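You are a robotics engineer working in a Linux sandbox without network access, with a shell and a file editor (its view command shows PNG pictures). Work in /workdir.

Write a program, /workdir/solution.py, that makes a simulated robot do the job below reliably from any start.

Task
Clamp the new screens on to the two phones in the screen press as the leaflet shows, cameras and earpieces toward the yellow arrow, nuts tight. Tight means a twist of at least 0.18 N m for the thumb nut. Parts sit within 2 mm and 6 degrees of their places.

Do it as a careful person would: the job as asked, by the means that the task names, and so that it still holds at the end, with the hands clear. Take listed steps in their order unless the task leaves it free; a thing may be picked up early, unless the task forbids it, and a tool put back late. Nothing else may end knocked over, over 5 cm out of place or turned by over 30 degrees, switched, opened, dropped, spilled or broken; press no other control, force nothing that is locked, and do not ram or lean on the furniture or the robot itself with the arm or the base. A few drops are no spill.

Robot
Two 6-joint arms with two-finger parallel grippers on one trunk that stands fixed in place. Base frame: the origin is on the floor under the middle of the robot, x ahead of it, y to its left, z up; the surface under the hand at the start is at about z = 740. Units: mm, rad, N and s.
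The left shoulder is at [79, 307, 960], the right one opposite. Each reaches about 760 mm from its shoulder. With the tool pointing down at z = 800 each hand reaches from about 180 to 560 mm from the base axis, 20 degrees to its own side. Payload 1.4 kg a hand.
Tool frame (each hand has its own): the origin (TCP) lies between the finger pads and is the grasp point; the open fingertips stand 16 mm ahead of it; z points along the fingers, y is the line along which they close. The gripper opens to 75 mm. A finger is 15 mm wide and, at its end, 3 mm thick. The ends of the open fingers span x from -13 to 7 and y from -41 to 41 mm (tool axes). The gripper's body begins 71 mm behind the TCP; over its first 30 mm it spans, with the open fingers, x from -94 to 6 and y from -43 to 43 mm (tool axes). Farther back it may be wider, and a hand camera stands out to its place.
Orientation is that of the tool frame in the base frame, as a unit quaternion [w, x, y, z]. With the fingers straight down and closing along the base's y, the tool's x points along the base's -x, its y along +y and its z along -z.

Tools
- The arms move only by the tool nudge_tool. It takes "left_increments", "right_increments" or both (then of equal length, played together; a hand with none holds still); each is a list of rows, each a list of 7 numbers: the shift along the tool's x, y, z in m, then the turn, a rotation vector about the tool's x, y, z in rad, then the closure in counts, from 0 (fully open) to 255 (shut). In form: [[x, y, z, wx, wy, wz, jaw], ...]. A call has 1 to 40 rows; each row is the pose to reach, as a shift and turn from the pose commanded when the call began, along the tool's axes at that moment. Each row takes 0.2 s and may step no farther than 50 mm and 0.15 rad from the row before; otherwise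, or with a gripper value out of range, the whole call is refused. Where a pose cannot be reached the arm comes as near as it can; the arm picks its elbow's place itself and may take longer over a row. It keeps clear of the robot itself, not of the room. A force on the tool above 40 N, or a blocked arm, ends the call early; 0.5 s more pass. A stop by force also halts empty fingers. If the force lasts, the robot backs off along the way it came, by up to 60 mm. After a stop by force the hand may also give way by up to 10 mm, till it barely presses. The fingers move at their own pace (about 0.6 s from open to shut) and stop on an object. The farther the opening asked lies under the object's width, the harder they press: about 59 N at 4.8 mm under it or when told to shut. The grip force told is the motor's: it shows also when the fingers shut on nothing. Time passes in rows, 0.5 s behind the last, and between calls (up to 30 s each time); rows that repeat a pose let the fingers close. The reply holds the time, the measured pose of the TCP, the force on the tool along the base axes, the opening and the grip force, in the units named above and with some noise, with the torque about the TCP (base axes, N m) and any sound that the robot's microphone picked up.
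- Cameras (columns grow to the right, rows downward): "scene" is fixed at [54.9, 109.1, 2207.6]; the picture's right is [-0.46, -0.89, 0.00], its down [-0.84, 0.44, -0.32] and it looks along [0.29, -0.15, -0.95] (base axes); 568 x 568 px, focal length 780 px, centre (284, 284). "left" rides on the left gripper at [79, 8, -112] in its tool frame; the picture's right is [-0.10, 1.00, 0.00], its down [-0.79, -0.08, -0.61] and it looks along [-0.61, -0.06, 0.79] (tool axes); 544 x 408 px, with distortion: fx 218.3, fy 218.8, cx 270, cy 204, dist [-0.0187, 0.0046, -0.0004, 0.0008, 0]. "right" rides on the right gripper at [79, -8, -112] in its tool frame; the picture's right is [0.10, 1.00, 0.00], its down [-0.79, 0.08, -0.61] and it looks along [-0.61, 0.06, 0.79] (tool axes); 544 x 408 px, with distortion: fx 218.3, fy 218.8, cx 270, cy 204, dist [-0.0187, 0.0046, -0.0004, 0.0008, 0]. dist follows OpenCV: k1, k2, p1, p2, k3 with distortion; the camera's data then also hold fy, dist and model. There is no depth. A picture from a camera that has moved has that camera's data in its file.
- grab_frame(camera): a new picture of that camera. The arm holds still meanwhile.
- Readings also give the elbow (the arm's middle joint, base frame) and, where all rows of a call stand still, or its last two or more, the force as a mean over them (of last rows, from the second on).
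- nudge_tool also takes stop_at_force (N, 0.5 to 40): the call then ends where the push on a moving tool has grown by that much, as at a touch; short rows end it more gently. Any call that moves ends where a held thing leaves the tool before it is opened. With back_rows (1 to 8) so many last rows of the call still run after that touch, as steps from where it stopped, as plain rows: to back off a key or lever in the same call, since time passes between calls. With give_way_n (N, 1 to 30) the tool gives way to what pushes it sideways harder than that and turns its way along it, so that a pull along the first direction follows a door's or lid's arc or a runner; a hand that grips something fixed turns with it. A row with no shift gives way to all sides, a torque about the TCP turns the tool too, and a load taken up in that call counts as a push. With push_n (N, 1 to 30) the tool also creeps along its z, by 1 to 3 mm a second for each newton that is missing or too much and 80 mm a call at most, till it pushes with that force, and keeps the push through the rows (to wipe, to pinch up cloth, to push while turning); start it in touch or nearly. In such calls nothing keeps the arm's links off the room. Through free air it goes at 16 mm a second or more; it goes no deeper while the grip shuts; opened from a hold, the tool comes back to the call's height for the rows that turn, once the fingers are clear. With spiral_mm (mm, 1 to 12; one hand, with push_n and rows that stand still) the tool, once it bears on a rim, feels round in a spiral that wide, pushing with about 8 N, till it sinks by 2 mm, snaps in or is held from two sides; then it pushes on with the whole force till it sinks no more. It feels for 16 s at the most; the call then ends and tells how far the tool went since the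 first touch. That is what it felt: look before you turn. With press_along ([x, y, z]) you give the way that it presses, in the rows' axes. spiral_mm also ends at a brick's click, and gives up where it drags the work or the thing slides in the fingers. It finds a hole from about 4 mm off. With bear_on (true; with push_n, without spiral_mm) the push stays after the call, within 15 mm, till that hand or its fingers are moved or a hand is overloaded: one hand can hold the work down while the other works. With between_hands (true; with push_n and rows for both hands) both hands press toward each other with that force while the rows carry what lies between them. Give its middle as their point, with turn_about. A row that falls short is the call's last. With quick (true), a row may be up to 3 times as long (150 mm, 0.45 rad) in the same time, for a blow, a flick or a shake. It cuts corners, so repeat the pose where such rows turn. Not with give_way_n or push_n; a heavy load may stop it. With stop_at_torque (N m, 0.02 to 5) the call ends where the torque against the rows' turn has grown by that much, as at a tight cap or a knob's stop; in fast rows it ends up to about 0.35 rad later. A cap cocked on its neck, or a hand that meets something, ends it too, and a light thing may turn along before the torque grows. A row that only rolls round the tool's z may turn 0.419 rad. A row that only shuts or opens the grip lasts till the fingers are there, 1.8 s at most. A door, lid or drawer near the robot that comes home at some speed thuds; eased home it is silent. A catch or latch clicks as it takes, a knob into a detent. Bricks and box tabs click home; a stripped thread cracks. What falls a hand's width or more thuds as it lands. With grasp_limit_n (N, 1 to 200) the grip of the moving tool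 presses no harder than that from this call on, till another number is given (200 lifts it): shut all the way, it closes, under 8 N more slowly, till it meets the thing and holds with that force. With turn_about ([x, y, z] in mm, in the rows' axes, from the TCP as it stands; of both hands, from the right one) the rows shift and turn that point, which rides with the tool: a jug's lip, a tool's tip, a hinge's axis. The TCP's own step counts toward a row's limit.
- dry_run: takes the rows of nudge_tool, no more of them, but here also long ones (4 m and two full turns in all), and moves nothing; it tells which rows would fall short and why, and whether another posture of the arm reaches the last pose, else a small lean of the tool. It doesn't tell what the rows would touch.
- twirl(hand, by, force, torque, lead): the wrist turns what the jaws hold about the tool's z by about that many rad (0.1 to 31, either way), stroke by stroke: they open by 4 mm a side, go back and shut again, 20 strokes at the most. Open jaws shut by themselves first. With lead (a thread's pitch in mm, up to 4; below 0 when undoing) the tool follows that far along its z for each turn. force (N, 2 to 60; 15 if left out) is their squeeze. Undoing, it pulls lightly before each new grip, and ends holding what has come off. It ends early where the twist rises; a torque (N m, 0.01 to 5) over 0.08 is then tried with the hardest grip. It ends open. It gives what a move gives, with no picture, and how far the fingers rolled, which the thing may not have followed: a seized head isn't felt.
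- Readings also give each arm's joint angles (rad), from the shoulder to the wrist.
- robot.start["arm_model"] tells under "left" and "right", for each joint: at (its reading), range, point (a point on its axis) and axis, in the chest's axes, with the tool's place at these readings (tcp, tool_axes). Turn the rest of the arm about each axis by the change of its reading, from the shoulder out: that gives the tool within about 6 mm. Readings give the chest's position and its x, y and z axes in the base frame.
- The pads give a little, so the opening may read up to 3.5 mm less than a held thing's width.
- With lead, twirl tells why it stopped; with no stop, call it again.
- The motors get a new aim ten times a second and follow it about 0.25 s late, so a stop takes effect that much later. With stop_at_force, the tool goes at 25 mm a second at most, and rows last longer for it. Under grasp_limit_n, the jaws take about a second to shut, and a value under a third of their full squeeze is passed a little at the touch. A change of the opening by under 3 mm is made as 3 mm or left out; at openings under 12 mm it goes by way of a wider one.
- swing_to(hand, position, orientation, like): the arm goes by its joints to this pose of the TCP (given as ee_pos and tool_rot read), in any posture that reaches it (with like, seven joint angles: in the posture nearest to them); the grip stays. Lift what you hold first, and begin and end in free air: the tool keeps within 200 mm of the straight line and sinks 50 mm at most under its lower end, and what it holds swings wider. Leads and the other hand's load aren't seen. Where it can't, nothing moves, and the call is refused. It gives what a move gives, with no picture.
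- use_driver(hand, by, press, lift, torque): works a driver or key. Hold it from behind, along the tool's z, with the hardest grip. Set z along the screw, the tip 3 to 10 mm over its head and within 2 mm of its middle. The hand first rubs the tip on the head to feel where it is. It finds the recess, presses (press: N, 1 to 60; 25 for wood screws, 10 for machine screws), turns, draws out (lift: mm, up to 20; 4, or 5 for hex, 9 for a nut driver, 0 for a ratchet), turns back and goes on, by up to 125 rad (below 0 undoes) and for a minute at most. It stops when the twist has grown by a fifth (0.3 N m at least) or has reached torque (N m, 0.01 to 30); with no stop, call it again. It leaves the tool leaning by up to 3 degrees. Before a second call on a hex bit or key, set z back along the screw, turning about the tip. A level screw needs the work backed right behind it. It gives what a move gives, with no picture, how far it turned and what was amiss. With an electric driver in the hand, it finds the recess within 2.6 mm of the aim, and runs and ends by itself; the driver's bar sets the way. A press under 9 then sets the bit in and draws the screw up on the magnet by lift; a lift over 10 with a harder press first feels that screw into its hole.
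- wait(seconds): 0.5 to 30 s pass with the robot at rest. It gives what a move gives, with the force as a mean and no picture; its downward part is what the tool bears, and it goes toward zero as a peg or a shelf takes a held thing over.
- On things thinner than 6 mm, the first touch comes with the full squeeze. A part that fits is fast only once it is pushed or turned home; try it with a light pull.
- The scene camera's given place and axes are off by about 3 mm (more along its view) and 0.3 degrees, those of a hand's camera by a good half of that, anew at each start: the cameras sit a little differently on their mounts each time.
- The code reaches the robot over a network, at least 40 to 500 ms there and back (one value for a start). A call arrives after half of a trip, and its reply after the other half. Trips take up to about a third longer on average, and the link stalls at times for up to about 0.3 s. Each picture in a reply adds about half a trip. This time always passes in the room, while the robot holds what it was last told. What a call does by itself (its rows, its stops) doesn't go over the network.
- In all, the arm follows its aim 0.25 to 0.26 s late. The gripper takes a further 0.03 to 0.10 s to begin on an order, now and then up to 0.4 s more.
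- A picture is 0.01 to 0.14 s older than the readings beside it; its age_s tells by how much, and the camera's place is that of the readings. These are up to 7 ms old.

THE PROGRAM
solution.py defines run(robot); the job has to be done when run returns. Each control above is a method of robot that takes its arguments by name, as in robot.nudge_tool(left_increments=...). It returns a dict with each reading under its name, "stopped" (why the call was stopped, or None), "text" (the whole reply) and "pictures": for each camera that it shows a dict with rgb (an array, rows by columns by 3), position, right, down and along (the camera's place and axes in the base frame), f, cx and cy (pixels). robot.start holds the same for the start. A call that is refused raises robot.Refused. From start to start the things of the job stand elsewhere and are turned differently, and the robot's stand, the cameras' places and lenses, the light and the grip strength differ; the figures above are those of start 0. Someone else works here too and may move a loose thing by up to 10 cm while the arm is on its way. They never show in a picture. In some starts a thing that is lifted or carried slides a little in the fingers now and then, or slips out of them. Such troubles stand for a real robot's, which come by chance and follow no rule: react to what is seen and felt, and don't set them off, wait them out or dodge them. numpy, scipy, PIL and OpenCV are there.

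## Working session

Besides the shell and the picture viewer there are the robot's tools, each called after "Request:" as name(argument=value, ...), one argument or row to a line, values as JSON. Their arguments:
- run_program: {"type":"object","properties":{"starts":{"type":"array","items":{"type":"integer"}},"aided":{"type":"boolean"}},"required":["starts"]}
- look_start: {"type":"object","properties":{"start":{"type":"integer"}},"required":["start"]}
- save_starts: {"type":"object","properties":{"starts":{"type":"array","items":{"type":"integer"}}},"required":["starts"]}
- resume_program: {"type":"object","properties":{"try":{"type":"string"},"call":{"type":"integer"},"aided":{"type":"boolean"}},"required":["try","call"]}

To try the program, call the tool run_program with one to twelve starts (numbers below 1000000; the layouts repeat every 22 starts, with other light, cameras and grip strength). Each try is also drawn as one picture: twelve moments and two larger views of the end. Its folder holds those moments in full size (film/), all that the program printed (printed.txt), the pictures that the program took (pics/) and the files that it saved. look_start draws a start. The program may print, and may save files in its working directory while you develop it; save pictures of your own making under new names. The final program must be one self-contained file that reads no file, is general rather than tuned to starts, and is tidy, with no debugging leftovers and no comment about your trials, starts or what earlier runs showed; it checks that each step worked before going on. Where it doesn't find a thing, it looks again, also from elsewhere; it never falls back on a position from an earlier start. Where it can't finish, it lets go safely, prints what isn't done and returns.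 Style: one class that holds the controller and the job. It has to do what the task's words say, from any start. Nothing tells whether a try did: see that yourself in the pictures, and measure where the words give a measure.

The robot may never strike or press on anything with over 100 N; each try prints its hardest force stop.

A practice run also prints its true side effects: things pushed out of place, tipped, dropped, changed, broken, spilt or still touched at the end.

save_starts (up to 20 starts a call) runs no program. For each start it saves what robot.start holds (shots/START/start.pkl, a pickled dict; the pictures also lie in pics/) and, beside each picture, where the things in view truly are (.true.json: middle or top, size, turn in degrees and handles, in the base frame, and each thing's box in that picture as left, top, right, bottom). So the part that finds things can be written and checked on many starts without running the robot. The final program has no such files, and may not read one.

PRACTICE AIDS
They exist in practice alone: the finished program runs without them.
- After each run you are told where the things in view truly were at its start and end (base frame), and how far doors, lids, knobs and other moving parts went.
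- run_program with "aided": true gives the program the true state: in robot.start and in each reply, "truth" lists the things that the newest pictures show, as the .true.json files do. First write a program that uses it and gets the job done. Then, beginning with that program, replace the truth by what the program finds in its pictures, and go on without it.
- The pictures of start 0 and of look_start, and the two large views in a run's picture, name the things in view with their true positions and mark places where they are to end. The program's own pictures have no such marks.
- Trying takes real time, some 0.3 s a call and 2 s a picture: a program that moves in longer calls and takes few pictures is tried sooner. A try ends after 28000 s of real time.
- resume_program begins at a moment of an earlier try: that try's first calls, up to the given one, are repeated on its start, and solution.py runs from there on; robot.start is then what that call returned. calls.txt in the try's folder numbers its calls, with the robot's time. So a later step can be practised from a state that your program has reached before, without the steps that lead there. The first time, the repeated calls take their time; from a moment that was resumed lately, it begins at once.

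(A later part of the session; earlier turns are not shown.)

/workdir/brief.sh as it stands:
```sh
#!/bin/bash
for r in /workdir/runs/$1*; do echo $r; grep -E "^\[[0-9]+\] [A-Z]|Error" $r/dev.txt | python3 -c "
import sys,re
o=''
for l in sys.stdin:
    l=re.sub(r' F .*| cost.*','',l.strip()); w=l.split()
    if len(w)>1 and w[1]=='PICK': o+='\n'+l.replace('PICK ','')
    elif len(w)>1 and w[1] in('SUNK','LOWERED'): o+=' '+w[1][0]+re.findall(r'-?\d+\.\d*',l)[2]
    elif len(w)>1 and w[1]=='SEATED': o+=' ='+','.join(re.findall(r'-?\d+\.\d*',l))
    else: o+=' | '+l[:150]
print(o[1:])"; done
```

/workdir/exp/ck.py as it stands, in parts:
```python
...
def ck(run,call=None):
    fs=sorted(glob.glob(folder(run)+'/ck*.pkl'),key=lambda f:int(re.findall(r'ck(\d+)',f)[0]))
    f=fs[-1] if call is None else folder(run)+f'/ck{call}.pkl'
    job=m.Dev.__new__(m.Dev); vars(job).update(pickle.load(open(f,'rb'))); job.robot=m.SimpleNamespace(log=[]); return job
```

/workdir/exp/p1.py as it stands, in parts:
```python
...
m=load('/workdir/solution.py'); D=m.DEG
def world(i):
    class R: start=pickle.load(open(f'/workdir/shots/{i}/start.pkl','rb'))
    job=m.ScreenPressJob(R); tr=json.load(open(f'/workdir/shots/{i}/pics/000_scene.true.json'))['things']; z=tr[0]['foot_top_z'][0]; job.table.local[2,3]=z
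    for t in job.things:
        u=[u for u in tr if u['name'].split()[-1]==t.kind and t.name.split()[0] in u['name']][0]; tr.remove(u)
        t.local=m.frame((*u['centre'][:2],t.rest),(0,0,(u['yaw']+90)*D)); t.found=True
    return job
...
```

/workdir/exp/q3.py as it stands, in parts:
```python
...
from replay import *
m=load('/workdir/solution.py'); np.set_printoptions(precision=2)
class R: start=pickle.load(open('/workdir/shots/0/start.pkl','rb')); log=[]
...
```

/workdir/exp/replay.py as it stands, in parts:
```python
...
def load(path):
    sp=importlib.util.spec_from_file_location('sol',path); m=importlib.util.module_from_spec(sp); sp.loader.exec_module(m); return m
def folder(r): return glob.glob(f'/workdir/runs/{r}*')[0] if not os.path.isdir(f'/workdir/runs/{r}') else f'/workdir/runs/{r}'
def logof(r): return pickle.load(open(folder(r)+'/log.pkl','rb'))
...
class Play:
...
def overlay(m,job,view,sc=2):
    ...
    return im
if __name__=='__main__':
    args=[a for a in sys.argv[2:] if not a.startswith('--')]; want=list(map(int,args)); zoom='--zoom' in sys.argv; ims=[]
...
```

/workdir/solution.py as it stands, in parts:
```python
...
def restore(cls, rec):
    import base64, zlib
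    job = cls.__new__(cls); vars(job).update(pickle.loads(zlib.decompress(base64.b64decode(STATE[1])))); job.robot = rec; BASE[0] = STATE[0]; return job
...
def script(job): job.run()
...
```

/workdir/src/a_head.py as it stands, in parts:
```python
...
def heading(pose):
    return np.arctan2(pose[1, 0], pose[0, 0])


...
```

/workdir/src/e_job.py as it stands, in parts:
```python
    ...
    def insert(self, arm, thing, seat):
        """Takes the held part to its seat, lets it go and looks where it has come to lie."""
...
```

```bash
cd /workdir && python3 exp/replay.py 026_start43 242 179 --raw; sed -n 262,325p runs/026_start43/dev.txt | cut -c1-170 | grep -v drive; cat > /tmp/d2.py <<'E'
import sys; sys.path.insert(0,'/workdir/exp')
from p1 import *
for i in range(22):
    j=world(i); print(i,' '.join(f"{t.name.split()[0][:3]}{t.kind[:2]}({t.local[0,3]:.0f},{t.local[1,3]:.0f},{m.heading(t.local)/D:.0f})" for t in [j.press]+j.phones+j.screens))
E
python3 /tmp/d2.py
```

```text
[144] earpiece [np.float32(1.0254445), np.float32(0.04471636)]
[146]       see whiscr:0.99/1 nut:0.84/1 nut:0.91/0 
[146]    servo tool [-6.5 -5.3  1.1  0.6 -0.2  0. ] 3.5
[148]       see whiscr:0.98/0 nut:0.88/0 nut:0.91/0 
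[148]    servo tool [-7.9 -5.9 -1.   0.5 -0.6  0.1] 3.9
[150]       see whiscr:0.99/0 nut:0.92/0 nut:0.99/0 
[150]    servo tool [-8.2 -4.8 -2.2  0.3 -0.8  0.3] 3.2
[152]       see whiscr:0.96/0 nut:0.90/0 nut:0.93/0 
[152]    servo tool [-9.9 -3.9 -3.2  0.6 -1.2 -0.1] 4.0
[154]       see whiscr:0.98/0 nut:0.95/0 nut:0.86/0 
[154]    servo tool [-8.  -1.6 -2.8  0.2 -1.1  0. ] 3.5
[156]       see whiscr:0.97/0 nut:0.89/0 nut:0.95/0 
[156]    servo tool [-5.4 -1.8 -1.3  0.4 -0.8 -0.2] 1.6
[158]       see whiscr:0.97/0 nut:0.86/0 nut:0.86/0 
[158]    servo tool [-6.6 -1.9 -1.2  0.1 -0.9 -0.3] 1.7
[160]       see whiscr:0.99/0 nut:0.89/0 nut:0.83/0 
[160]    servo tool [-6.8 -1.3 -2.5  0.3 -0.9 -0.2] 3.1
[162]       see whiscr:0.97/0 nut:0.87/0 nut:0.94/0 
[162]    servo tool [-9.  -1.2 -2.6  0.3 -1.2 -0. ] 3.2
[164]       see whiscr:0.98/0 nut:0.87/0 nut:0.90/0 
[164]    servo tool [-8.3 -1.3 -2.3  0.3 -1.1  0.3] 2.9
[166]       see whiscr:0.97/0 nut:0.93/0 nut:0.99/0 
[166]    servo tool [-6.1 -1.  -2.3 -0.  -0.6 -0. ] 2.9
[168]       see whiscr:0.95/0 nut:0.90/0 nut:0.99/0 
[168]    servo tool [-10.3  -0.9  -2.4   0.3  -1.5  -0.2] 3.1
[170]       see whiscr:0.98/0 nut:0.87/0 nut:0.95/0 
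[170]    servo tool [-8.6 -1.4 -2.3  0.2 -1.2 -0. ] 2.9
[172]       see whiscr:0.97/0 nut:0.90/0 nut:0.86/0 
[172]    servo tool [-9.  -1.3 -2.9  0.3 -1.2  0.2] 3.6
[174]       see whiscr:0.97/0 nut:0.87/0 nut:0.90/0 
[174]    servo tool [-9.5 -1.5 -3.3  0.3 -1.3 -0.1] 4.2
[176]       see whiscr:0.97/0 nut:0.87/0 nut:0.81/0 
[176]    servo tool [-9.7 -1.4 -3.1  0.3 -1.3  0. ] 3.8
[178]       see whiscr:0.96/0 nut:0.92/0 nut:0.91/0 
[178]    servo tool [-4.2 -0.4 -1.5 -0.4 -0.5 -0.3] 1.9
[179]    jaws 0 0.0 0.0
[179] TROUBLE the fingers missed the white screen
[180]    jaws 14.0 14.0 0.1
[181] PICK white screen right lean 20 cost 25 [-3.6  0.  17.1] at [ 584.4 -400.   747.2]
[183]       see whiscr:1.00/1 nut:0.98/0 nut:0.96/0 
[183] earpiece [np.float32(1.1171352), np.float32(0.12776661)]
[185]       see whiscr:0.96/1 nut:0.92/0 nut:0.99/0 
[185]    servo tool [-6.7  1.4 -1.9  0.1 -0.5 -0.3] 2.4
0 prepr(492,-148,-7) bluph(349,159,3) redph(429,-431,-12) blasc(501,168,3) whisc(578,-463,-12)
1 prepr(402,-222,-18) bluph(365,64,-19) redph(183,-513,-3) blasc(509,14,-19) whisc(335,-520,-3)
2 prepr(411,-141,-4) bluph(284,141,6) redph(300,-415,-6) blasc(435,158,6) whisc(452,-431,-6)
3 prepr(451,-200,-12) bluph(463,112,-14) redph(256,-435,-13) blasc(610,75,-14) whisc(404,-469,-13)
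4 prepr(469,-188,-11) bluph(388,105,-10) redph(271,-449,-9) blasc(538,80,-10) whisc(421,-472,-9)
5 prepr(494,-185,-12) bluph(423,151,-18) redph(281,-423,-13) blasc(567,104,-18) whisc(429,-456,-13)
6 prepr(420,-162,82) bluph(417,127,0) redph(247,-412,-8) blasc(569,128,0) whisc(398,-434,-8)
7 prepr(397,-122,-9) bluph(321,164,-9) redph(231,-418,3) blasc(471,140,-9) whisc(383,-409,3)
8 prepr(485,-144,-15) bluph(459,165,-16) redph(304,-424,-12) blasc(605,122,-16) whisc(453,-456,-12)
9 prepr(449,-138,-14) bluph(472,181,0) redph(264,-426,6) blasc(624,182,0) whisc(415,-411,6)
10 prepr(490,-179,-9) bluph(405,99,-12) redph(351,-430,-21) blasc(554,66,-12) whisc(492,-485,-21)
11 prepr(421,-76,-2) bluph(325,194,0) redph(290,-339,-6) blasc(477,193,0) whisc(441,-355,-6)
12 prepr(392,-173,-13) bluph(310,146,-3) redph(285,-445,-5) blasc(462,139,-3) whisc(436,-459,-5)
13 prepr(409,-101,-9) bluph(394,226,-13) redph(364,-383,-18) blasc(542,193,-13) whisc(509,-430,-18)
14 prepr(484,-128,-11) bluph(486,191,-8) redph(311,-401,-4) blasc(637,169,-8) whisc(463,-411,-4)
15 prepr(475,-49,0) bluph(382,277,-20) redph(320,-332,1) blasc(525,224,-20) whisc(472,-330,1)
16 prepr(421,45,5) bluph(307,327,0) redph(323,-233,4) blasc(459,327,0) whisc(475,-222,4)
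17 prepr(508,-99,-6) bluph(411,183,-2) redph(402,-380,-10) blasc(563,179,-2) whisc(552,-405,-10)
18 prepr(433,-213,-10) bluph(449,67,-12) redph(289,-491,-22) blasc(598,36,-12) whisc(430,-549,-22)
19 prepr(457,-84,-3) bluph(379,243,-19) redph(378,-353,-16) blasc(522,193,-19) whisc(523,-396,-16)
20 prepr(451,-39,10) bluph(273,226,9) redph(388,-385,24) blasc(423,250,9) whisc(527,-323,24)
21 prepr(500,-105,-6) bluph(452,217,-11) redph(421,-395,-2) blasc(601,188,-11) whisc(573,-400,-2)
```

View /workdir/v/a.png

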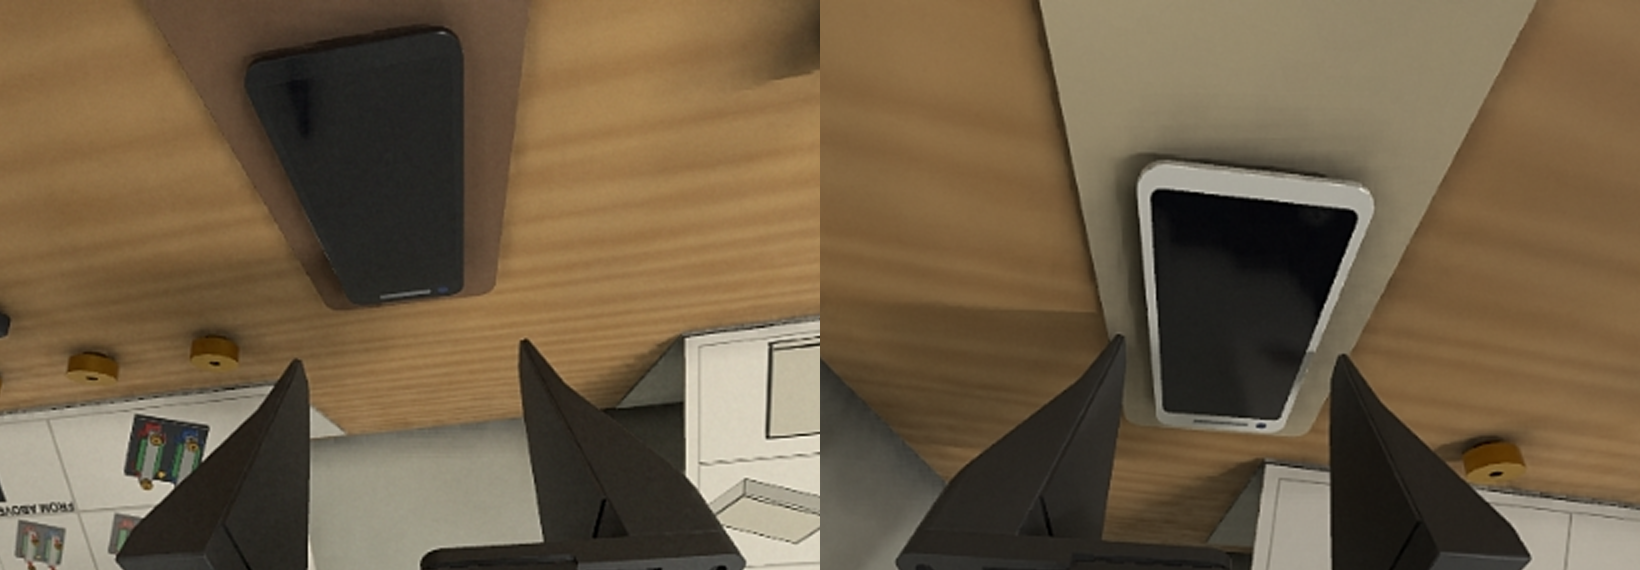

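```bash
cd /workdir && sed -n 258,345p runs/026_start43/dev.txt | cut -c1-170 | grep -v " see " | head -64; python3 - <<'E'
import sys; sys.path.insert(0,'/workdir/exp')
from replay import *
s,L=logof('026_start43')
for k in (145,147,161,163): print(k,L[k-1][2]['text'][:600])
E
```

```text
[141] PICK white screen right lean 20 cost 17 [-3.6  0.  17.1] at [ 585.6 -400.   747.5]
[142]       drive l 26 want [1268 -965  819  725 -303  598] miss [  0  -9  -6 -11   4   0] sag [  0  -3  -4 -10   5  -1]
[143]       drive r 23 want [ 365 1013 -919 -433   48 -101] miss [ -6  24 -55  22  -6  -8] sag [-1 -2 -2 -1  6 -3]
[144] earpiece [np.float32(1.0254445), np.float32(0.04471636)]
[145]       drive r 14 want [   8   40  128 -154    1    7] miss [-10  24 -53  22  -8  -6] sag [-1 -2 -2 -1  6 -3]
[146]    servo tool [-6.5 -5.3  1.1  0.6 -0.2  0. ] 3.5
[147]       drive r 10 want [  5 -30  63 -29   9   4] miss [ -7  20 -53  20  -4  -5] sag [ 2 -7  3 -6  8  0]
[148]    servo tool [-7.9 -5.9 -1.   0.5 -0.6  0.1] 3.9
[149]       drive r 10 want [  7 -20  53 -21   5   4] miss [ -6  14 -46  18  -1   1] sag [  5 -12   8 -11  10   1]
[150]    servo tool [-8.2 -4.8 -2.2  0.3 -0.8  0.3] 3.2
[151]       drive r 10 want [  6 -14  45 -16   1   0] miss [ -3   6 -35   6  -5  -3] sag [  7 -17  14 -16  10   1]
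[152]    servo tool [-9.9 -3.9 -3.2  0.6 -1.2 -0.1] 4.0
[153]       drive r 10 want [ 3 -8 39 -9  6  3] miss [ -1   5 -27   3   0   2] sag [  8 -19  19 -19  12   2]
[154]    servo tool [-8.  -1.6 -2.8  0.2 -1.1  0. ] 3.5
[155]       drive r 10 want [ 1 -3 25 -3  1 -1] miss [  1   5 -20   0  -5  -3] sag [  8 -20  20 -20  12   1]
[156]    servo tool [-5.4 -1.8 -1.3  0.4 -0.8 -0.2] 1.6
[157]       drive r 10 want [ 0 -3 16  1  4  4] miss [ -2   8 -29   6   1  -7] sag [  8 -20  20 -20  14   2]
[158]    servo tool [-6.6 -1.9 -1.2  0.1 -0.9 -0.3] 1.7
[159]       drive r 10 want [ 2 -6 23 -1 -2  6] miss [  1   5 -26   7  -3  -1] sag [  8 -20  20 -20  13   5]
[160]    servo tool [-6.8 -1.3 -2.5  0.3 -0.9 -0.2] 3.1
[161]       drive r 10 want [ 0 -3 23 -4  3  2] miss [  1   2 -24  -1  -2   2] sag [  8 -20  20 -20  14   5]
[162]    servo tool [-9.  -1.2 -2.6  0.3 -1.2 -0. ] 3.2
[163]       drive r 10 want [-1 -4 28 -1  2 -2] miss [  0   6 -29   3   0   4] sag [  8 -20  20 -20  15   5]
[164]    servo tool [-8.3 -1.3 -2.3  0.3 -1.1  0.3] 2.9
[165]       drive r 10 want [ 0 -6 29 -4  1 -6] miss [ -1   7 -31  12   3  -2] sag [  8 -20  20 -20  15   3]
[166]    servo tool [-6.1 -1.  -2.3 -0.  -0.6 -0. ] 2.9
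[167]       drive r 10 want [  1  -7  29 -12  -3   0] miss [  1   4 -27  -2  -1   0] sag [  8 -20  20 -20  14   4]
[168]    servo tool [-10.3  -0.9  -2.4   0.3  -1.5  -0.2] 3.1
[169]       drive r 10 want [-2 -5 30  1  1  0] miss [ -1   4 -26   0   0   0] sag [  8 -20  20 -19  15   4]
[170]    servo tool [-8.6 -1.4 -2.3  0.2 -1.2 -0. ] 2.9
[171]       drive r 10 want [ 0 -5 28 -2  0 -1] miss [  0   4 -28   2  -3   5] sag [  8 -20  20 -19  15   4]
[172]    servo tool [-9.  -1.3 -2.9  0.3 -1.2  0.2] 3.6
[173]       drive r 10 want [ 0 -4 28 -2  1 -5] miss [  1   4 -32   5  -2  -1] sag [  8 -20  20 -20  16   2]
[174]    servo tool [-9.5 -1.5 -3.3  0.3 -1.3 -0.1] 4.2
[175]       drive r 10 want [ 0 -4 30 -4  2  1] miss [  0   5 -31   2  -2   2] sag [  8 -20  20 -20  16   2]
[176]    servo tool [-9.7 -1.4 -3.1  0.3 -1.3  0. ] 3.8
[177]       drive r 10 want [-1 -4 29 -2  2 -2] miss [ -2   4 -19   9   9  -6] sag [  7 -20  20 -20  17   2]
[178]    servo tool [-4.2 -0.4 -1.5 -0.4 -0.5 -0.3] 1.9
[179]    jaws 0 0.0 0.0
[179] TROUBLE the fingers missed the white screen
[180]    jaws 14.0 14.0 0.1
[181]       drive r 8 want [   0  -83 -131  213    0    0] miss [ -1  14 -24  -3   3   0] sag [  8 -20  20 -20  14   4]
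[181] PICK white screen right lean 20 cost 25 [-3.6  0.  17.1] at [ 584.4 -400.   747.2]
[182]       drive r 9 want [  5   4 102 -68  -8   7] miss [  1   6 -32   0   3   2] sag [  8 -20  20 -20  14   4]
[183] earpiece [np.float32(1.1171352), np.float32(0.12776661)]
[184]       drive r 15 want [   0   58   96 -127   -7   -3] miss [  0   6 -26   7  -1   0] sag [  8 -20  20 -20  14   4]
[185]    servo tool [-6.7  1.4 -1.9  0.1 -0.5 -0.3] 2.4
[186]       drive r 10 want [ -5 -10  35 -16   2  -1] miss [  0   2 -28   2   4   0] sag [  8 -20  20 -20  14   3]
[187]    servo tool [-9.7 -1.  -3.2  0.  -1.3 -0. ] 4.0
[188]       drive r 10 want [ 0 -5 32 -5 -3  0] miss [  0   5 -26  -3  -2  -2] sag [  8 -20  20 -20  13   3]
[189]    servo tool [-8.8 -1.7 -1.9  0.3 -1.3 -0.2] 2.4
[190]       drive r 10 want [ 0 -5 27  2  2  2] miss [  0   7 -29   7   3   0] sag [  8 -20  20 -19  14   4]
[191]    servo tool [-7.  -0.2 -1.8 -0.  -0.8 -0.1] 2.3
[192]       drive r 10 want [-1 -7 29 -8 -2  0] miss [  1   9 -30   8  -2   3] sag [  8 -20  20 -20  12   4]
[193]    servo tool [-6.7 -0.9 -1.5  0.2 -0.7  0.2] 1.8
[194]       drive r 10 want [  0  -9  32 -10   2  -5] miss [  0   7 -33  10  -5  -2] sag [  8 -20  20 -20  13   3]
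[195]    servo tool [-8.  -1.9 -2.6  0.4 -0.8 -0.1] 3.2
[196]       drive r 10 want [  0  -9  37 -13   4   1] miss [ -1   6 -25   0   4  -1] sag [  8 -20  20 -20  15   3]
[197]    servo tool [-7.7 -1.1 -1.1  0.1 -1.   0. ] 1.9
[198]       drive r 10 want [ 0 -8 28 -2 -2 -1] miss [ -1   8 -29   7   1   1] sag [  8 -20  20 -20  13   4]
[199]    servo tool [-6.2 -1.3 -1.5  0.1 -0.7  0. ] 1.8
145 clock: 307.5
left_ee_pos: [247.7, 422.3, 965.8]
left_tool_rot: [-0.015, -0.233, 0.972, 0.02]
left_wrist_force: [1.8, 1.2, 0.1]
left_moment: [0.08, -0.05, 0.03]
left_gripper_width: 70.4
left_grasp_force: 0.1
left_joint angles: [-0.531, 0.002, 0.0, 1.885, 1.272, 1.618, -0.059]
left_elbow: [78.1, 310.0, 1223.9]
right_ee_pos: [576.2, -403.1, 764.9]
right_tool_rot: [0.148, 0.033, 0.988, -0.014]
right_wrist_force: [-1.4, 0.2, 0.9]
right_moment: [-0.05, 0.04, -0.04]
right_gripper_width: 71.7
right_grasp_force: 0.1
right_joint angles: [-0.192, 1.103, 0.0, 0.997, 0.744, 1.553, -0.122]
right_elbow: [310
147 clock: 310.7
left_ee_pos: [247.7, 422.3, 965.8]
left_tool_rot: [-0.015, -0.233, 0.972, 0.02]
left_wrist_force: [1.7, 0.1, -0.2]
left_moment: [0.08, -0.04, 0.03]
left_gripper_width: 70.4
left_grasp_force: 0.1
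left_joint angles: [-0.531, 0.002, 0.0, 1.885, 1.272, 1.618, -0.059]
left_elbow: [78.1, 310.0, 1223.9]
right_ee_pos: [577.0, -403.6, 767.2]
right_tool_rot: [0.153, 0.034, 0.988, -0.013]
right_wrist_force: [-0.8, 0.2, -0.2]
right_moment: [-0.06, 0.07, -0.04]
right_gripper_width: 71.7
right_grasp_force: 0.0
right_joint angles: [-0.195, 1.094, 0.0, 1.005, 0.737, 1.548, -0.122]
right_elbow: [3
161 clock: 332.9
left_ee_pos: [247.7, 422.2, 965.8]
left_tool_rot: [-0.015, -0.233, 0.972, 0.02]
left_wrist_force: [2.0, 1.2, 0.3]
left_moment: [0.09, -0.01, 0.04]
left_gripper_width: 70.4
left_grasp_force: 0.0
left_joint angles: [-0.531, 0.002, 0.0, 1.885, 1.272, 1.618, -0.059]
left_elbow: [78.1, 310.0, 1223.9]
right_ee_pos: [577.4, -399.1, 768.9]
right_tool_rot: [0.158, 0.033, 0.987, -0.012]
right_wrist_force: [-1.4, 0.3, 1.3]
right_moment: [-0.04, 0.08, -0.06]
right_gripper_width: 71.7
right_grasp_force: 0.2
right_joint angles: [-0.187, 1.077, 0.0, 1.033, 0.714, 1.546, -0.117]
right_elbow: [308
163 clock: 336.0
left_ee_pos: [247.7, 422.2, 965.8]
left_tool_rot: [-0.015, -0.233, 0.972, 0.02]
left_wrist_force: [2.9, -0.1, 0.1]
left_moment: [0.08, 0.0, 0.07]
left_gripper_width: 70.4
left_grasp_force: 0.1
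left_joint angles: [-0.531, 0.002, 0.0, 1.885, 1.272, 1.618, -0.059]
left_elbow: [78.1, 310.0, 1223.9]
right_ee_pos: [576.9, -399.2, 768.4]
right_tool_rot: [0.157, 0.035, 0.987, -0.011]
right_wrist_force: [-1.2, 0.1, 1.4]
right_moment: [-0.04, 0.11, -0.05]
right_gripper_width: 71.7
right_grasp_force: 0.1
right_joint angles: [-0.188, 1.079, 0.0, 1.033, 0.717, 1.545, -0.113]
right_elbow: [308.
```

```bash
cd /workdir && ./brief.sh 026_start28 | cut -c1-420 | tail -5; ./brief.sh 026_start42 | cut -c1-420 | tail -4;  ./brief.sh 026_start34 | cut -c1-320; sed -n 204,260p runs/026_start28/dev.txt | grep -v drive | cut -c1-150
```

```text
[108] white screen right lean 5 L2.5 =0.,0.3,0.5,-0.2,0.2,0.2
[131] black screen left lean 15 | [142] DOWN [397. 135.  11.]
[148] black screen right lean 30 L3.4 | [169] TROUBLE the black screen is not where it was
[178] black screen right lean 35 | [180] TROUBLE the earpiece is not at the end where it was expected
[181] black screen right lean 35 | [183] TROUBLE the black screen is not where it was | [192] TROUBLE neither hand can get at the black screen | [193] TROUBLE neither hand can get at the black screen | [194] TROUBLE neither hand can get at the black screen | [195] TROUBLE neither hand can get at the black screen | [196] TROUBLE neither hand can get at the black screen | [197] TROUBLE neither hand can get at the black
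[103] blue phone left lean 0 L2.6 =0.,-0.4,0.4,-0.3,0.1,0.
[126] white screen right lean 5 L4.2 =-0.7,-0.4,1.,-0.1,0.5,-0.1
[149] black screen left lean 5 L3.9 | [174] TROUBLE the black screen is not where it was
[186] black screen left lean 15 | [189] TROUBLE the black screen is not where it was | [192] TROUBLE neither hand can get at the black screen | [193] TROUBLE neither hand can get at the black screen | [194] TROUBLE neither hand can get at the black screen | [195] TROUBLE neither hand can get at the black screen | [196] TROUBLE neither hand can get at the black screen | [197] TROUBLE neither hand can get at the black 
/workdir/runs/026_start34
[14] red mould right lean 5 | [17] TROUBLE the red mould is not where it was
[22] red mould right lean 5 S-4.9 L34.9 L26. L0.4 =0.3,0.1,0.4,-0.,-0.1,0.1
[50] blue mould right lean 10 | [65] TROUBLE stopped in row 7 (right hand): the held thing left the tool; the commanded pose is now the measured one
[70] blue mould right lean 10 S-4.4 L29.3 L-0. =0.2,0.1,0.1,0.1,-0.1,-0.1
[98] red phone right lean 5 L1.5 =0.2,-0.2,0.,0.2,0.3,0.1
[118] blue phone right lean 5 L1.5 =0.1,-0.5,0.2,0.1,0.2,-0.
[140] white screen right lean 5 L3.8 =0.,-0.3,1.,-0.2,0.5,0.
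[160] black screen left lean 5 | [163] TROUBLE the earpiece is not at the end where it was expected
[164] black screen left lean 25 L4.1 =1.4,-0.3,1.2,0.2,1.,-0.5
[194] pad right lean 0 L1.2 =0.3,0.5,0.1,0.,0.,-0.1
[215] pad right lean -10 L2.5 =0.4,-0.1,0.4,0.,-0.2,0.2
[235] bar right lean 5 S-4.7 L10.8 L1.4 =-0.4,-0.7,0.6,-0.1,0.2,0.1 | [257] TROUBLE neither hand can get at the bar | [258] TROUBLE neither hand can get at the bar | [259] TROUBLE neither hand can get at the bar | [260] TROUBLE neither hand can get at the bar | [261] TROUBLE neither hand can get at the bar | [262] TROU
[131] PICK black screen left lean 15 cost 14 [-2.7  0.  17. ] at [548.9 137.7 750.5]
[134]       see blascr:0.92/3 nut:0.97/0 
[134] earpiece [np.float32(1.1467652), np.float32(0.016305447)]
[136]       see blascr:0.88/2 
[136]    servo tool [ 0.   0.3 -1.4  0.3 -0.4  0.3] 1.7
[138]       see blascr:0.91/0 
[138]    servo tool [ 0.7  0.  -0.9  0.1  0.1 -0.2] 1.2
[140]       see blascr:0.92/0 
[140]    servo tool [ 0.1 -0.6 -0.4  0.4 -0.   0.2] 0.5
[141]    jaws 0 55.5 11.1
[142]       see blascr:0.74/0 [ -3.6   0.   11.5  -0.  165.9  -0. ]
[142] DOWN [397. 135.  11.]
[144]       see blascr:0.98/0M pre:0.92/2 pad:0.93/0 redmou:0.89/0 nut:0.96/0 [ -3.5   0.1  12.2  -0.2 165.   -0.2]
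[146]       see blascr:1.00/0 pad:1.00/0 [ -3.5   0.1  12.1  -0.2 165.   -0.2]
[146]    servo black screen [-0.8  0.7  0.7  0.3  0.1  0.3] 0.3
[147]    jaws 70.0 69.8 0.2
[148] PICK black screen right lean 30 cost 29 [-5.4  0.  17.1] at [396.9 135.1 751.3]
[151]       see blascr:0.90/1 pad:0.98/1 redmou:0.83/0 nut:0.72/0 
[151] earpiece [np.float32(0.5810454), np.float32(-0.0027282238)]
[153]       see blascr:0.84/1 pad:1.00/0 nut:0.56/1 
[153]    servo tool [ 2.8  1.7 -1.  -0.4 -0.1 -0.3] 1.3
[155]       see blascr:0.94/0 pad:1.00/0 
[155]    servo tool [ 0.2  0.1 -1.8  0.1 -0.  -0. ] 2.3
[157]       see blascr:0.93/0 pad:1.00/0 
[157]    servo tool [-0.1  1.  -0.6 -0.1 -0.3  0.1] 0.8
[158]    jaws 0 55.2 12.1
[159]       see blascr:0.84/0 pad:1.00/0 [ -5.5  -0.2  15.9  -0.1 150.1   0.7]
[162]       see blascr:0.96/0 blumou:0.70/0 redmou:0.92/0 bar:1.00/0 whiscr:1.00/0 bar:1.00/0 pad:0.94/0 [ -5.4  -0.2  16.1  -0.1 150.2   0.5]
[164]       see blascr:0.93/0 blumou:0.82/0 redmou:0.91/0 bar:1.00/0 whiscr:1.00/0 bar:1.00/0 pad:0.90/0 [ -5.4  -0.2  16.1  -0.1 150.1   0.4]
[164]    servo black screen [-0.8 -0.2 -0.5 -0.1  0.2 -0. ] 0.6
[166]       see blascr:0.95/0 blumou:0.86/1 redmou:0.95/0 bar:0.98/0 whiscr:1.00/0 bar:0.98/0 pad:0.92/0 [ -5.6  -0.2  16.1  -0.1 150.1   0.4]
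[166]    servo black screen [-0.2 -0.1  0.2  0.2  0.2  0. ] 0.4
[166] LOWERED black screen [-0.2 -0.1  3.4  0.2  0.2  0. ] F [array([-1.5,  0.7,  2.8]), array([2.3, 1.3, 1. ])]
[167]    jaws 70.0 70.4 0.0
[169]       see pre:0.96/1 blumou:0.89/1 redmou:0.83/0 bar:1.00/0 whiscr:1.00/0 bar:1.00/0 pad:0.98/0 
[169] TROUBLE the black screen is not where it was
[172]       see pre:0.77/1 blumou:0.95/0 redmou:0.77/0 whiscr:0.99/0 bar:1.00/0 
[172]   cand black screen [ 403. -144.    0.] None
```

```bash
cd /workdir && cat > exp/ov.py <<'E'
"""ov.py RUN:call[,call] ... [--zoom]: overlays from several runs, using each run's own program, starting from the nearest checkpoint"""
import sys,re; sys.path.insert(0,'/workdir/exp')
from replay import *
def replay(run,want,hook,path=None):
    m=load(path or folder(run)+'/solution.py'); rb=Play(run,max(want))
    cks=[int(re.findall(r'ck(\d+)',f)[0]) for f in glob.glob(folder(run)+'/ck*.pkl')]
    class J(m.Dev):
        def track(s,view,*a,**k):
            super().track(view,*a,**k)
            if len(rb.log) in want: hook(m,s,view,len(rb.log))
    job=m.restore(J,rb) if m.STATE else J(rb)
    import io,contextlib
    try:
        with contextlib.redirect_stdout(io.StringIO()): m.script(job)
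    except End: pass
    return job
if __name__=='__main__':
    ims=[]; zoom='--zoom' in sys.argv
    for a in sys.argv[1:]:
        if a[0]=='-': continue
        run,c=a.split(':'); replay(run,list(map(int,c.split(','))),lambda m,s,v,k: ims.append(overlay(m,s,v,4 if zoom else 2)))
    ims=[im[300:860,720:1440] if zoom else im[:570,130:950] for im in ims]
    if len(ims)>1: ims+=[ims[0]*0]*(len(ims)%2); ims=[np.hstack(ims[i:i+2]) for i in range(0,len(ims),2)]
    cv2.imwrite('/workdir/v/a.png',np.vstack(ims)[...,::-1])
E
time python3 exp/ov.py 026_start28:169 026_start42:174 026_start34:17 026_start43:50; cat exp/q1.py exp/q2.py exp/q3.py
```

```text
"""store the state before each tracked view of runs (replayed with the run's own program)"""
import sys; sys.path.insert(0,'/workdir/exp')
from replay import *
os.makedirs('/tmp/store',exist_ok=True); os.chdir('/tmp')
for run in sys.argv[1:]:
    m=load(folder(run)+'/solution.py'); m.checkpoint=lambda j:None; rb=Play(run); store=[]
    class J(m.Dev):
        def track(s,view,*a,**k):
            if a and a[0]:
                keep=[t.pieces for t in s.things]
                for t in s.things: t.pieces=None
                store.append((run,len(rb.log),pickle.dumps(({k:v for k,v in vars(s).items() if k not in('robot','view')}|{'reply':{**s.reply,'pictures':0}},a[0],view.arm,{**view.picture,'rgb':cv2.imencode('.png',view.picture['rgb'])[1]}))))
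                for t,p in zip(s.things,keep): t.pieces=p
            super().track(view,*a,**k)
    try: m.script(m.restore(J,rb) if m.STATE else J(rb))
    except (End,RuntimeError) as e: pass
    pickle.dump(store,open(f'/tmp/store/{run}.pkl','wb')); print(run,len(store))
"""re-track stored views with the current shapes: quality per kind and mean edge residuals per piece"""
import sys; sys.path.insert(0,'/workdir/exp')
from replay import *
m=load('/workdir/solution.py'); np.set_printoptions(precision=2)
class R: start=pickle.load(open('/workdir/shots/0/start.pkl','rb')); log=[]
fresh=m.ScreenPressJob(R); Q={}; RES={}
for run,call,blob in (x for f in sorted(glob.glob('/tmp/store/*.pkl')) for x in pickle.load(open(f,'rb'))):
    d,first,arm,pic=pickle.loads(blob)
    if not any(t.kind in sys.argv for t in first): continue
    pic['rgb']=cv2.imdecode(pic['rgb'],1)
    job=m.ScreenPressJob.__new__(m.ScreenPressJob); vars(job).update(d); job.robot=R; R.grab_frame=lambda camera:{'pictures':{camera:pic}}
    for t,u in zip(sorted(job.things,key=lambda t:t.number),fresh.things): t.pieces=u.pieces
    v=job.take_view(arm); job.track(v,first); dr=job.draw_labels(v)
    for t in first:
        Q.setdefault(t.name,[]).append(v.fits[t.number].quality if t.number in v.fits else 0)
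        if t.kind in sys.argv and Q[t.name][-1]<.66: print('low',run,call,t.name,round(Q[t.name][-1],2))
        if t.kind in sys.argv and t.number in v.fits:
            e,_=job.visible_edges(v,t,dr); M=job.relate(t,arm.camera)[0]; uv,o=job.trace(v,M,e.points,e.along); f,o,g=job.match_edges(v,e,M,1.5)
            n=np.c_[e.along[:,1],-e.along[:,0],e.along[:,2]]; k=((m.project(pic,m.apply(M,e.points+n*.1))-uv)*o).sum(1)*10
            for i,p in [*enumerate(p.points for p in t.pieces),('under',t.pieces[0].points-(0,0,t.pieces[0].top-t.pieces[0].bottom))]:
                sel=(np.abs(e.points[:,None]-p).max(2)<1e-6).any(1)
                for nm,s2 in (('-x',n[:,0]<-.9),('+x',n[:,0]>.9),('y',abs(n[:,1])>.9)): RES.setdefault((t.name,i,nm),[]).extend(zip((((f-uv)*o).sum(1)/k)[sel&s2],g[sel&s2]))
for k,v in Q.items(): print(k,len(v),np.percentile(v,[0,10,50,90]))
for k,v in RES.items():
    if v: v=np.array(v); print(k,len(v),f'good {v[:,1].mean():.2f} off {np.median(v[v[:,1]>0,0]):.2f}')
"""details of one stored view: q3.py run call"""
import sys; sys.path.insert(0,'/workdir/exp')
from replay import *
m=load('/workdir/solution.py'); np.set_printoptions(precision=2)
class R: start=pickle.load(open('/workdir/shots/0/start.pkl','rb')); log=[]
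fresh=m.ScreenPressJob(R)
for run,call,blob in pickle.load(open(f'/tmp/store/{sys.argv[1]}.pkl','rb')):
    if call!=int(sys.argv[2]): continue
    d,first,arm,pic=pickle.loads(blob); pic['rgb']=cv2.imdecode(pic['rgb'],1)
    job=m.ScreenPressJob.__new__(m.ScreenPressJob); vars(job).update(d); job.robot=R; R.grab_frame=lambda camera:{'pictures':{camera:pic}}
    for t,u in zip(sorted(job.things,key=lambda t:t.number),fresh.things): t.pieces=u.pieces
    v=job.take_view(arm); job.track(v,first); dr=job.draw_labels(v); t=first[-1]; print(arm.gains)
    e,_=job.visible_edges(v,t,dr); M=job.relate(t,arm.camera)[0]; uv,o=job.trace(v,M,e.points,e.along); f,o,g=job.match_edges(v,e,M,1.5)
    li,lo=[m.sample(v.light,uv+k*o) for k in(-1.5,1.5)]; ti,to=[m.sample(v.tints,uv+k*o) for k in(-1.5,1.5)]
    for i in np.where(~g)[0][::2]: print(e.points[i],e.beyond[i],f'{m.contrast(li[i],lo[i]):.2f}',ti[i],to[i],f'{((f-uv)*o).sum(1)[i]:.1f}')
real	0m45.650s
user	0m49.647s
sys	0m0.144s
```

View /workdir/v/a.png

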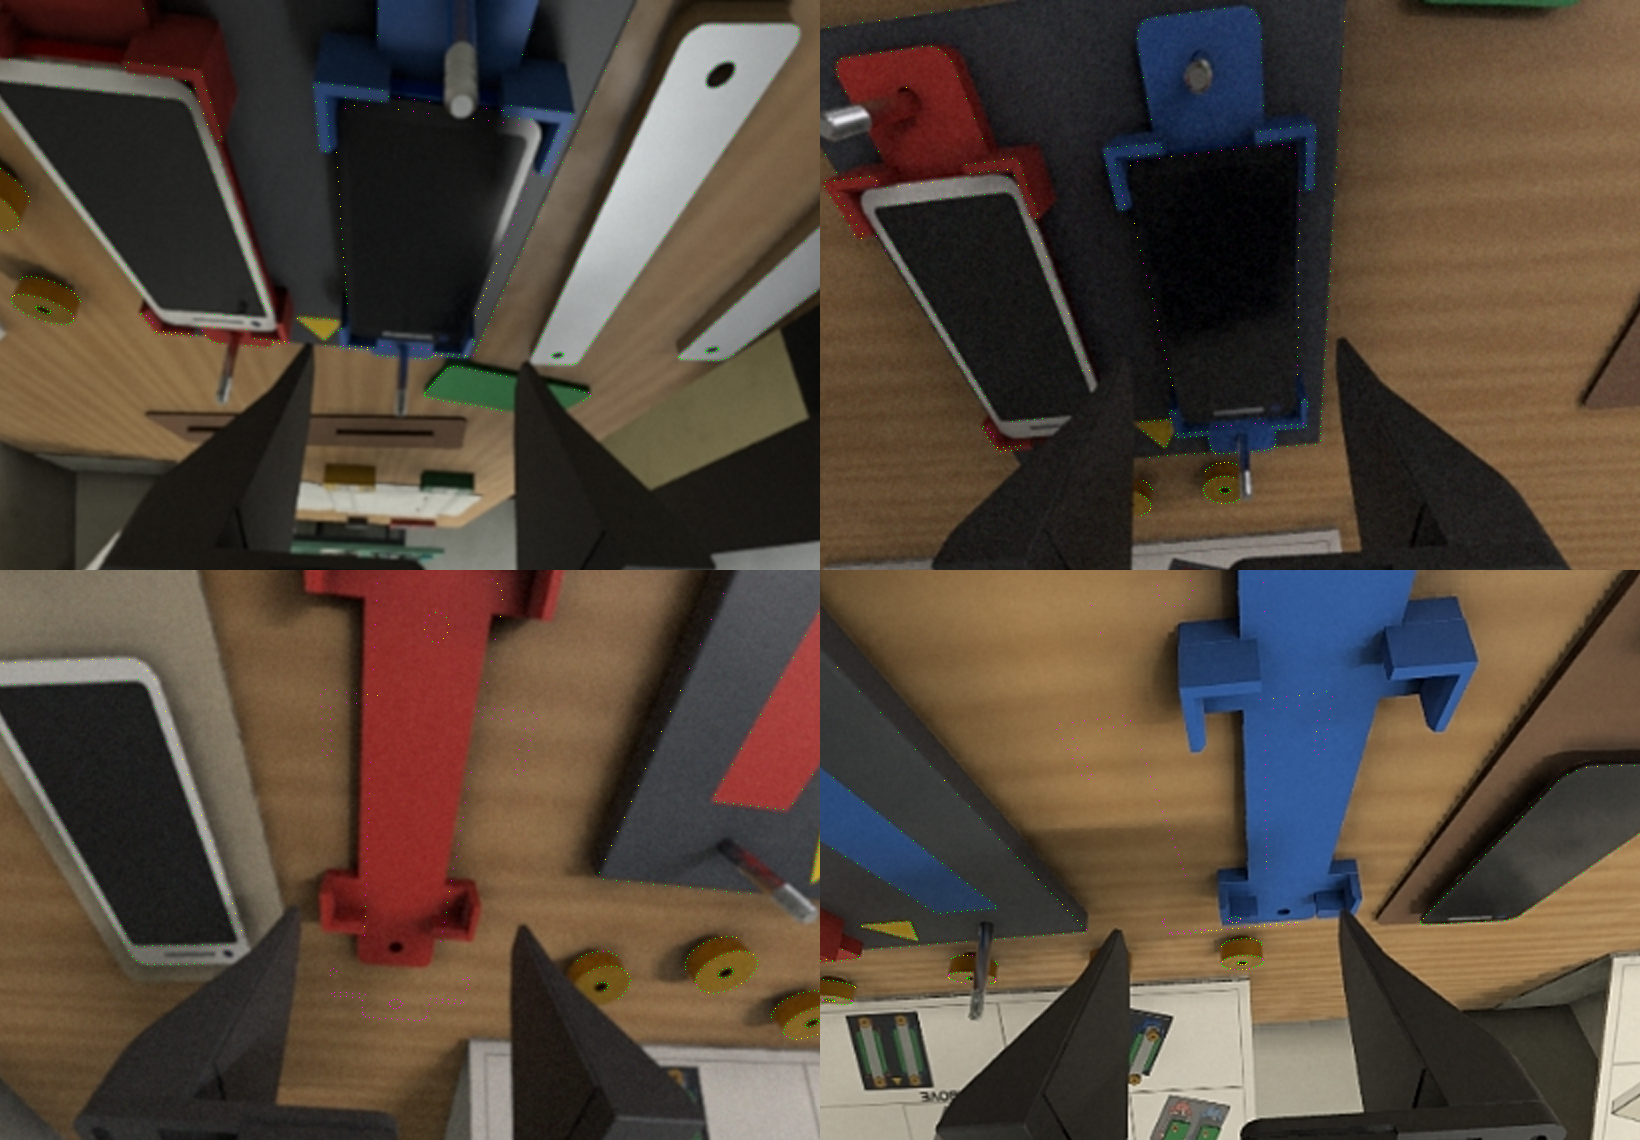

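```bash
cd /workdir && rm -f ck*.pkl; sed -i 's/m=load(path or folder(run)+.\/solution.py.); rb/m=load(path or folder(run)+"\/solution.py"); m.checkpoint=lambda j:None; rb/' exp/ov.py; (python3 exp/q1.py 026_start28 026_start42 026_start36 026_start34 026_start27 > /tmp/q1a.txt 2>&1 &) ; time python3 exp/ov.py 026_start36:60,73,207 026_start29:299
```

```text
real	0m52.698s
user	0m52.521s
sys	0m0.120s
```

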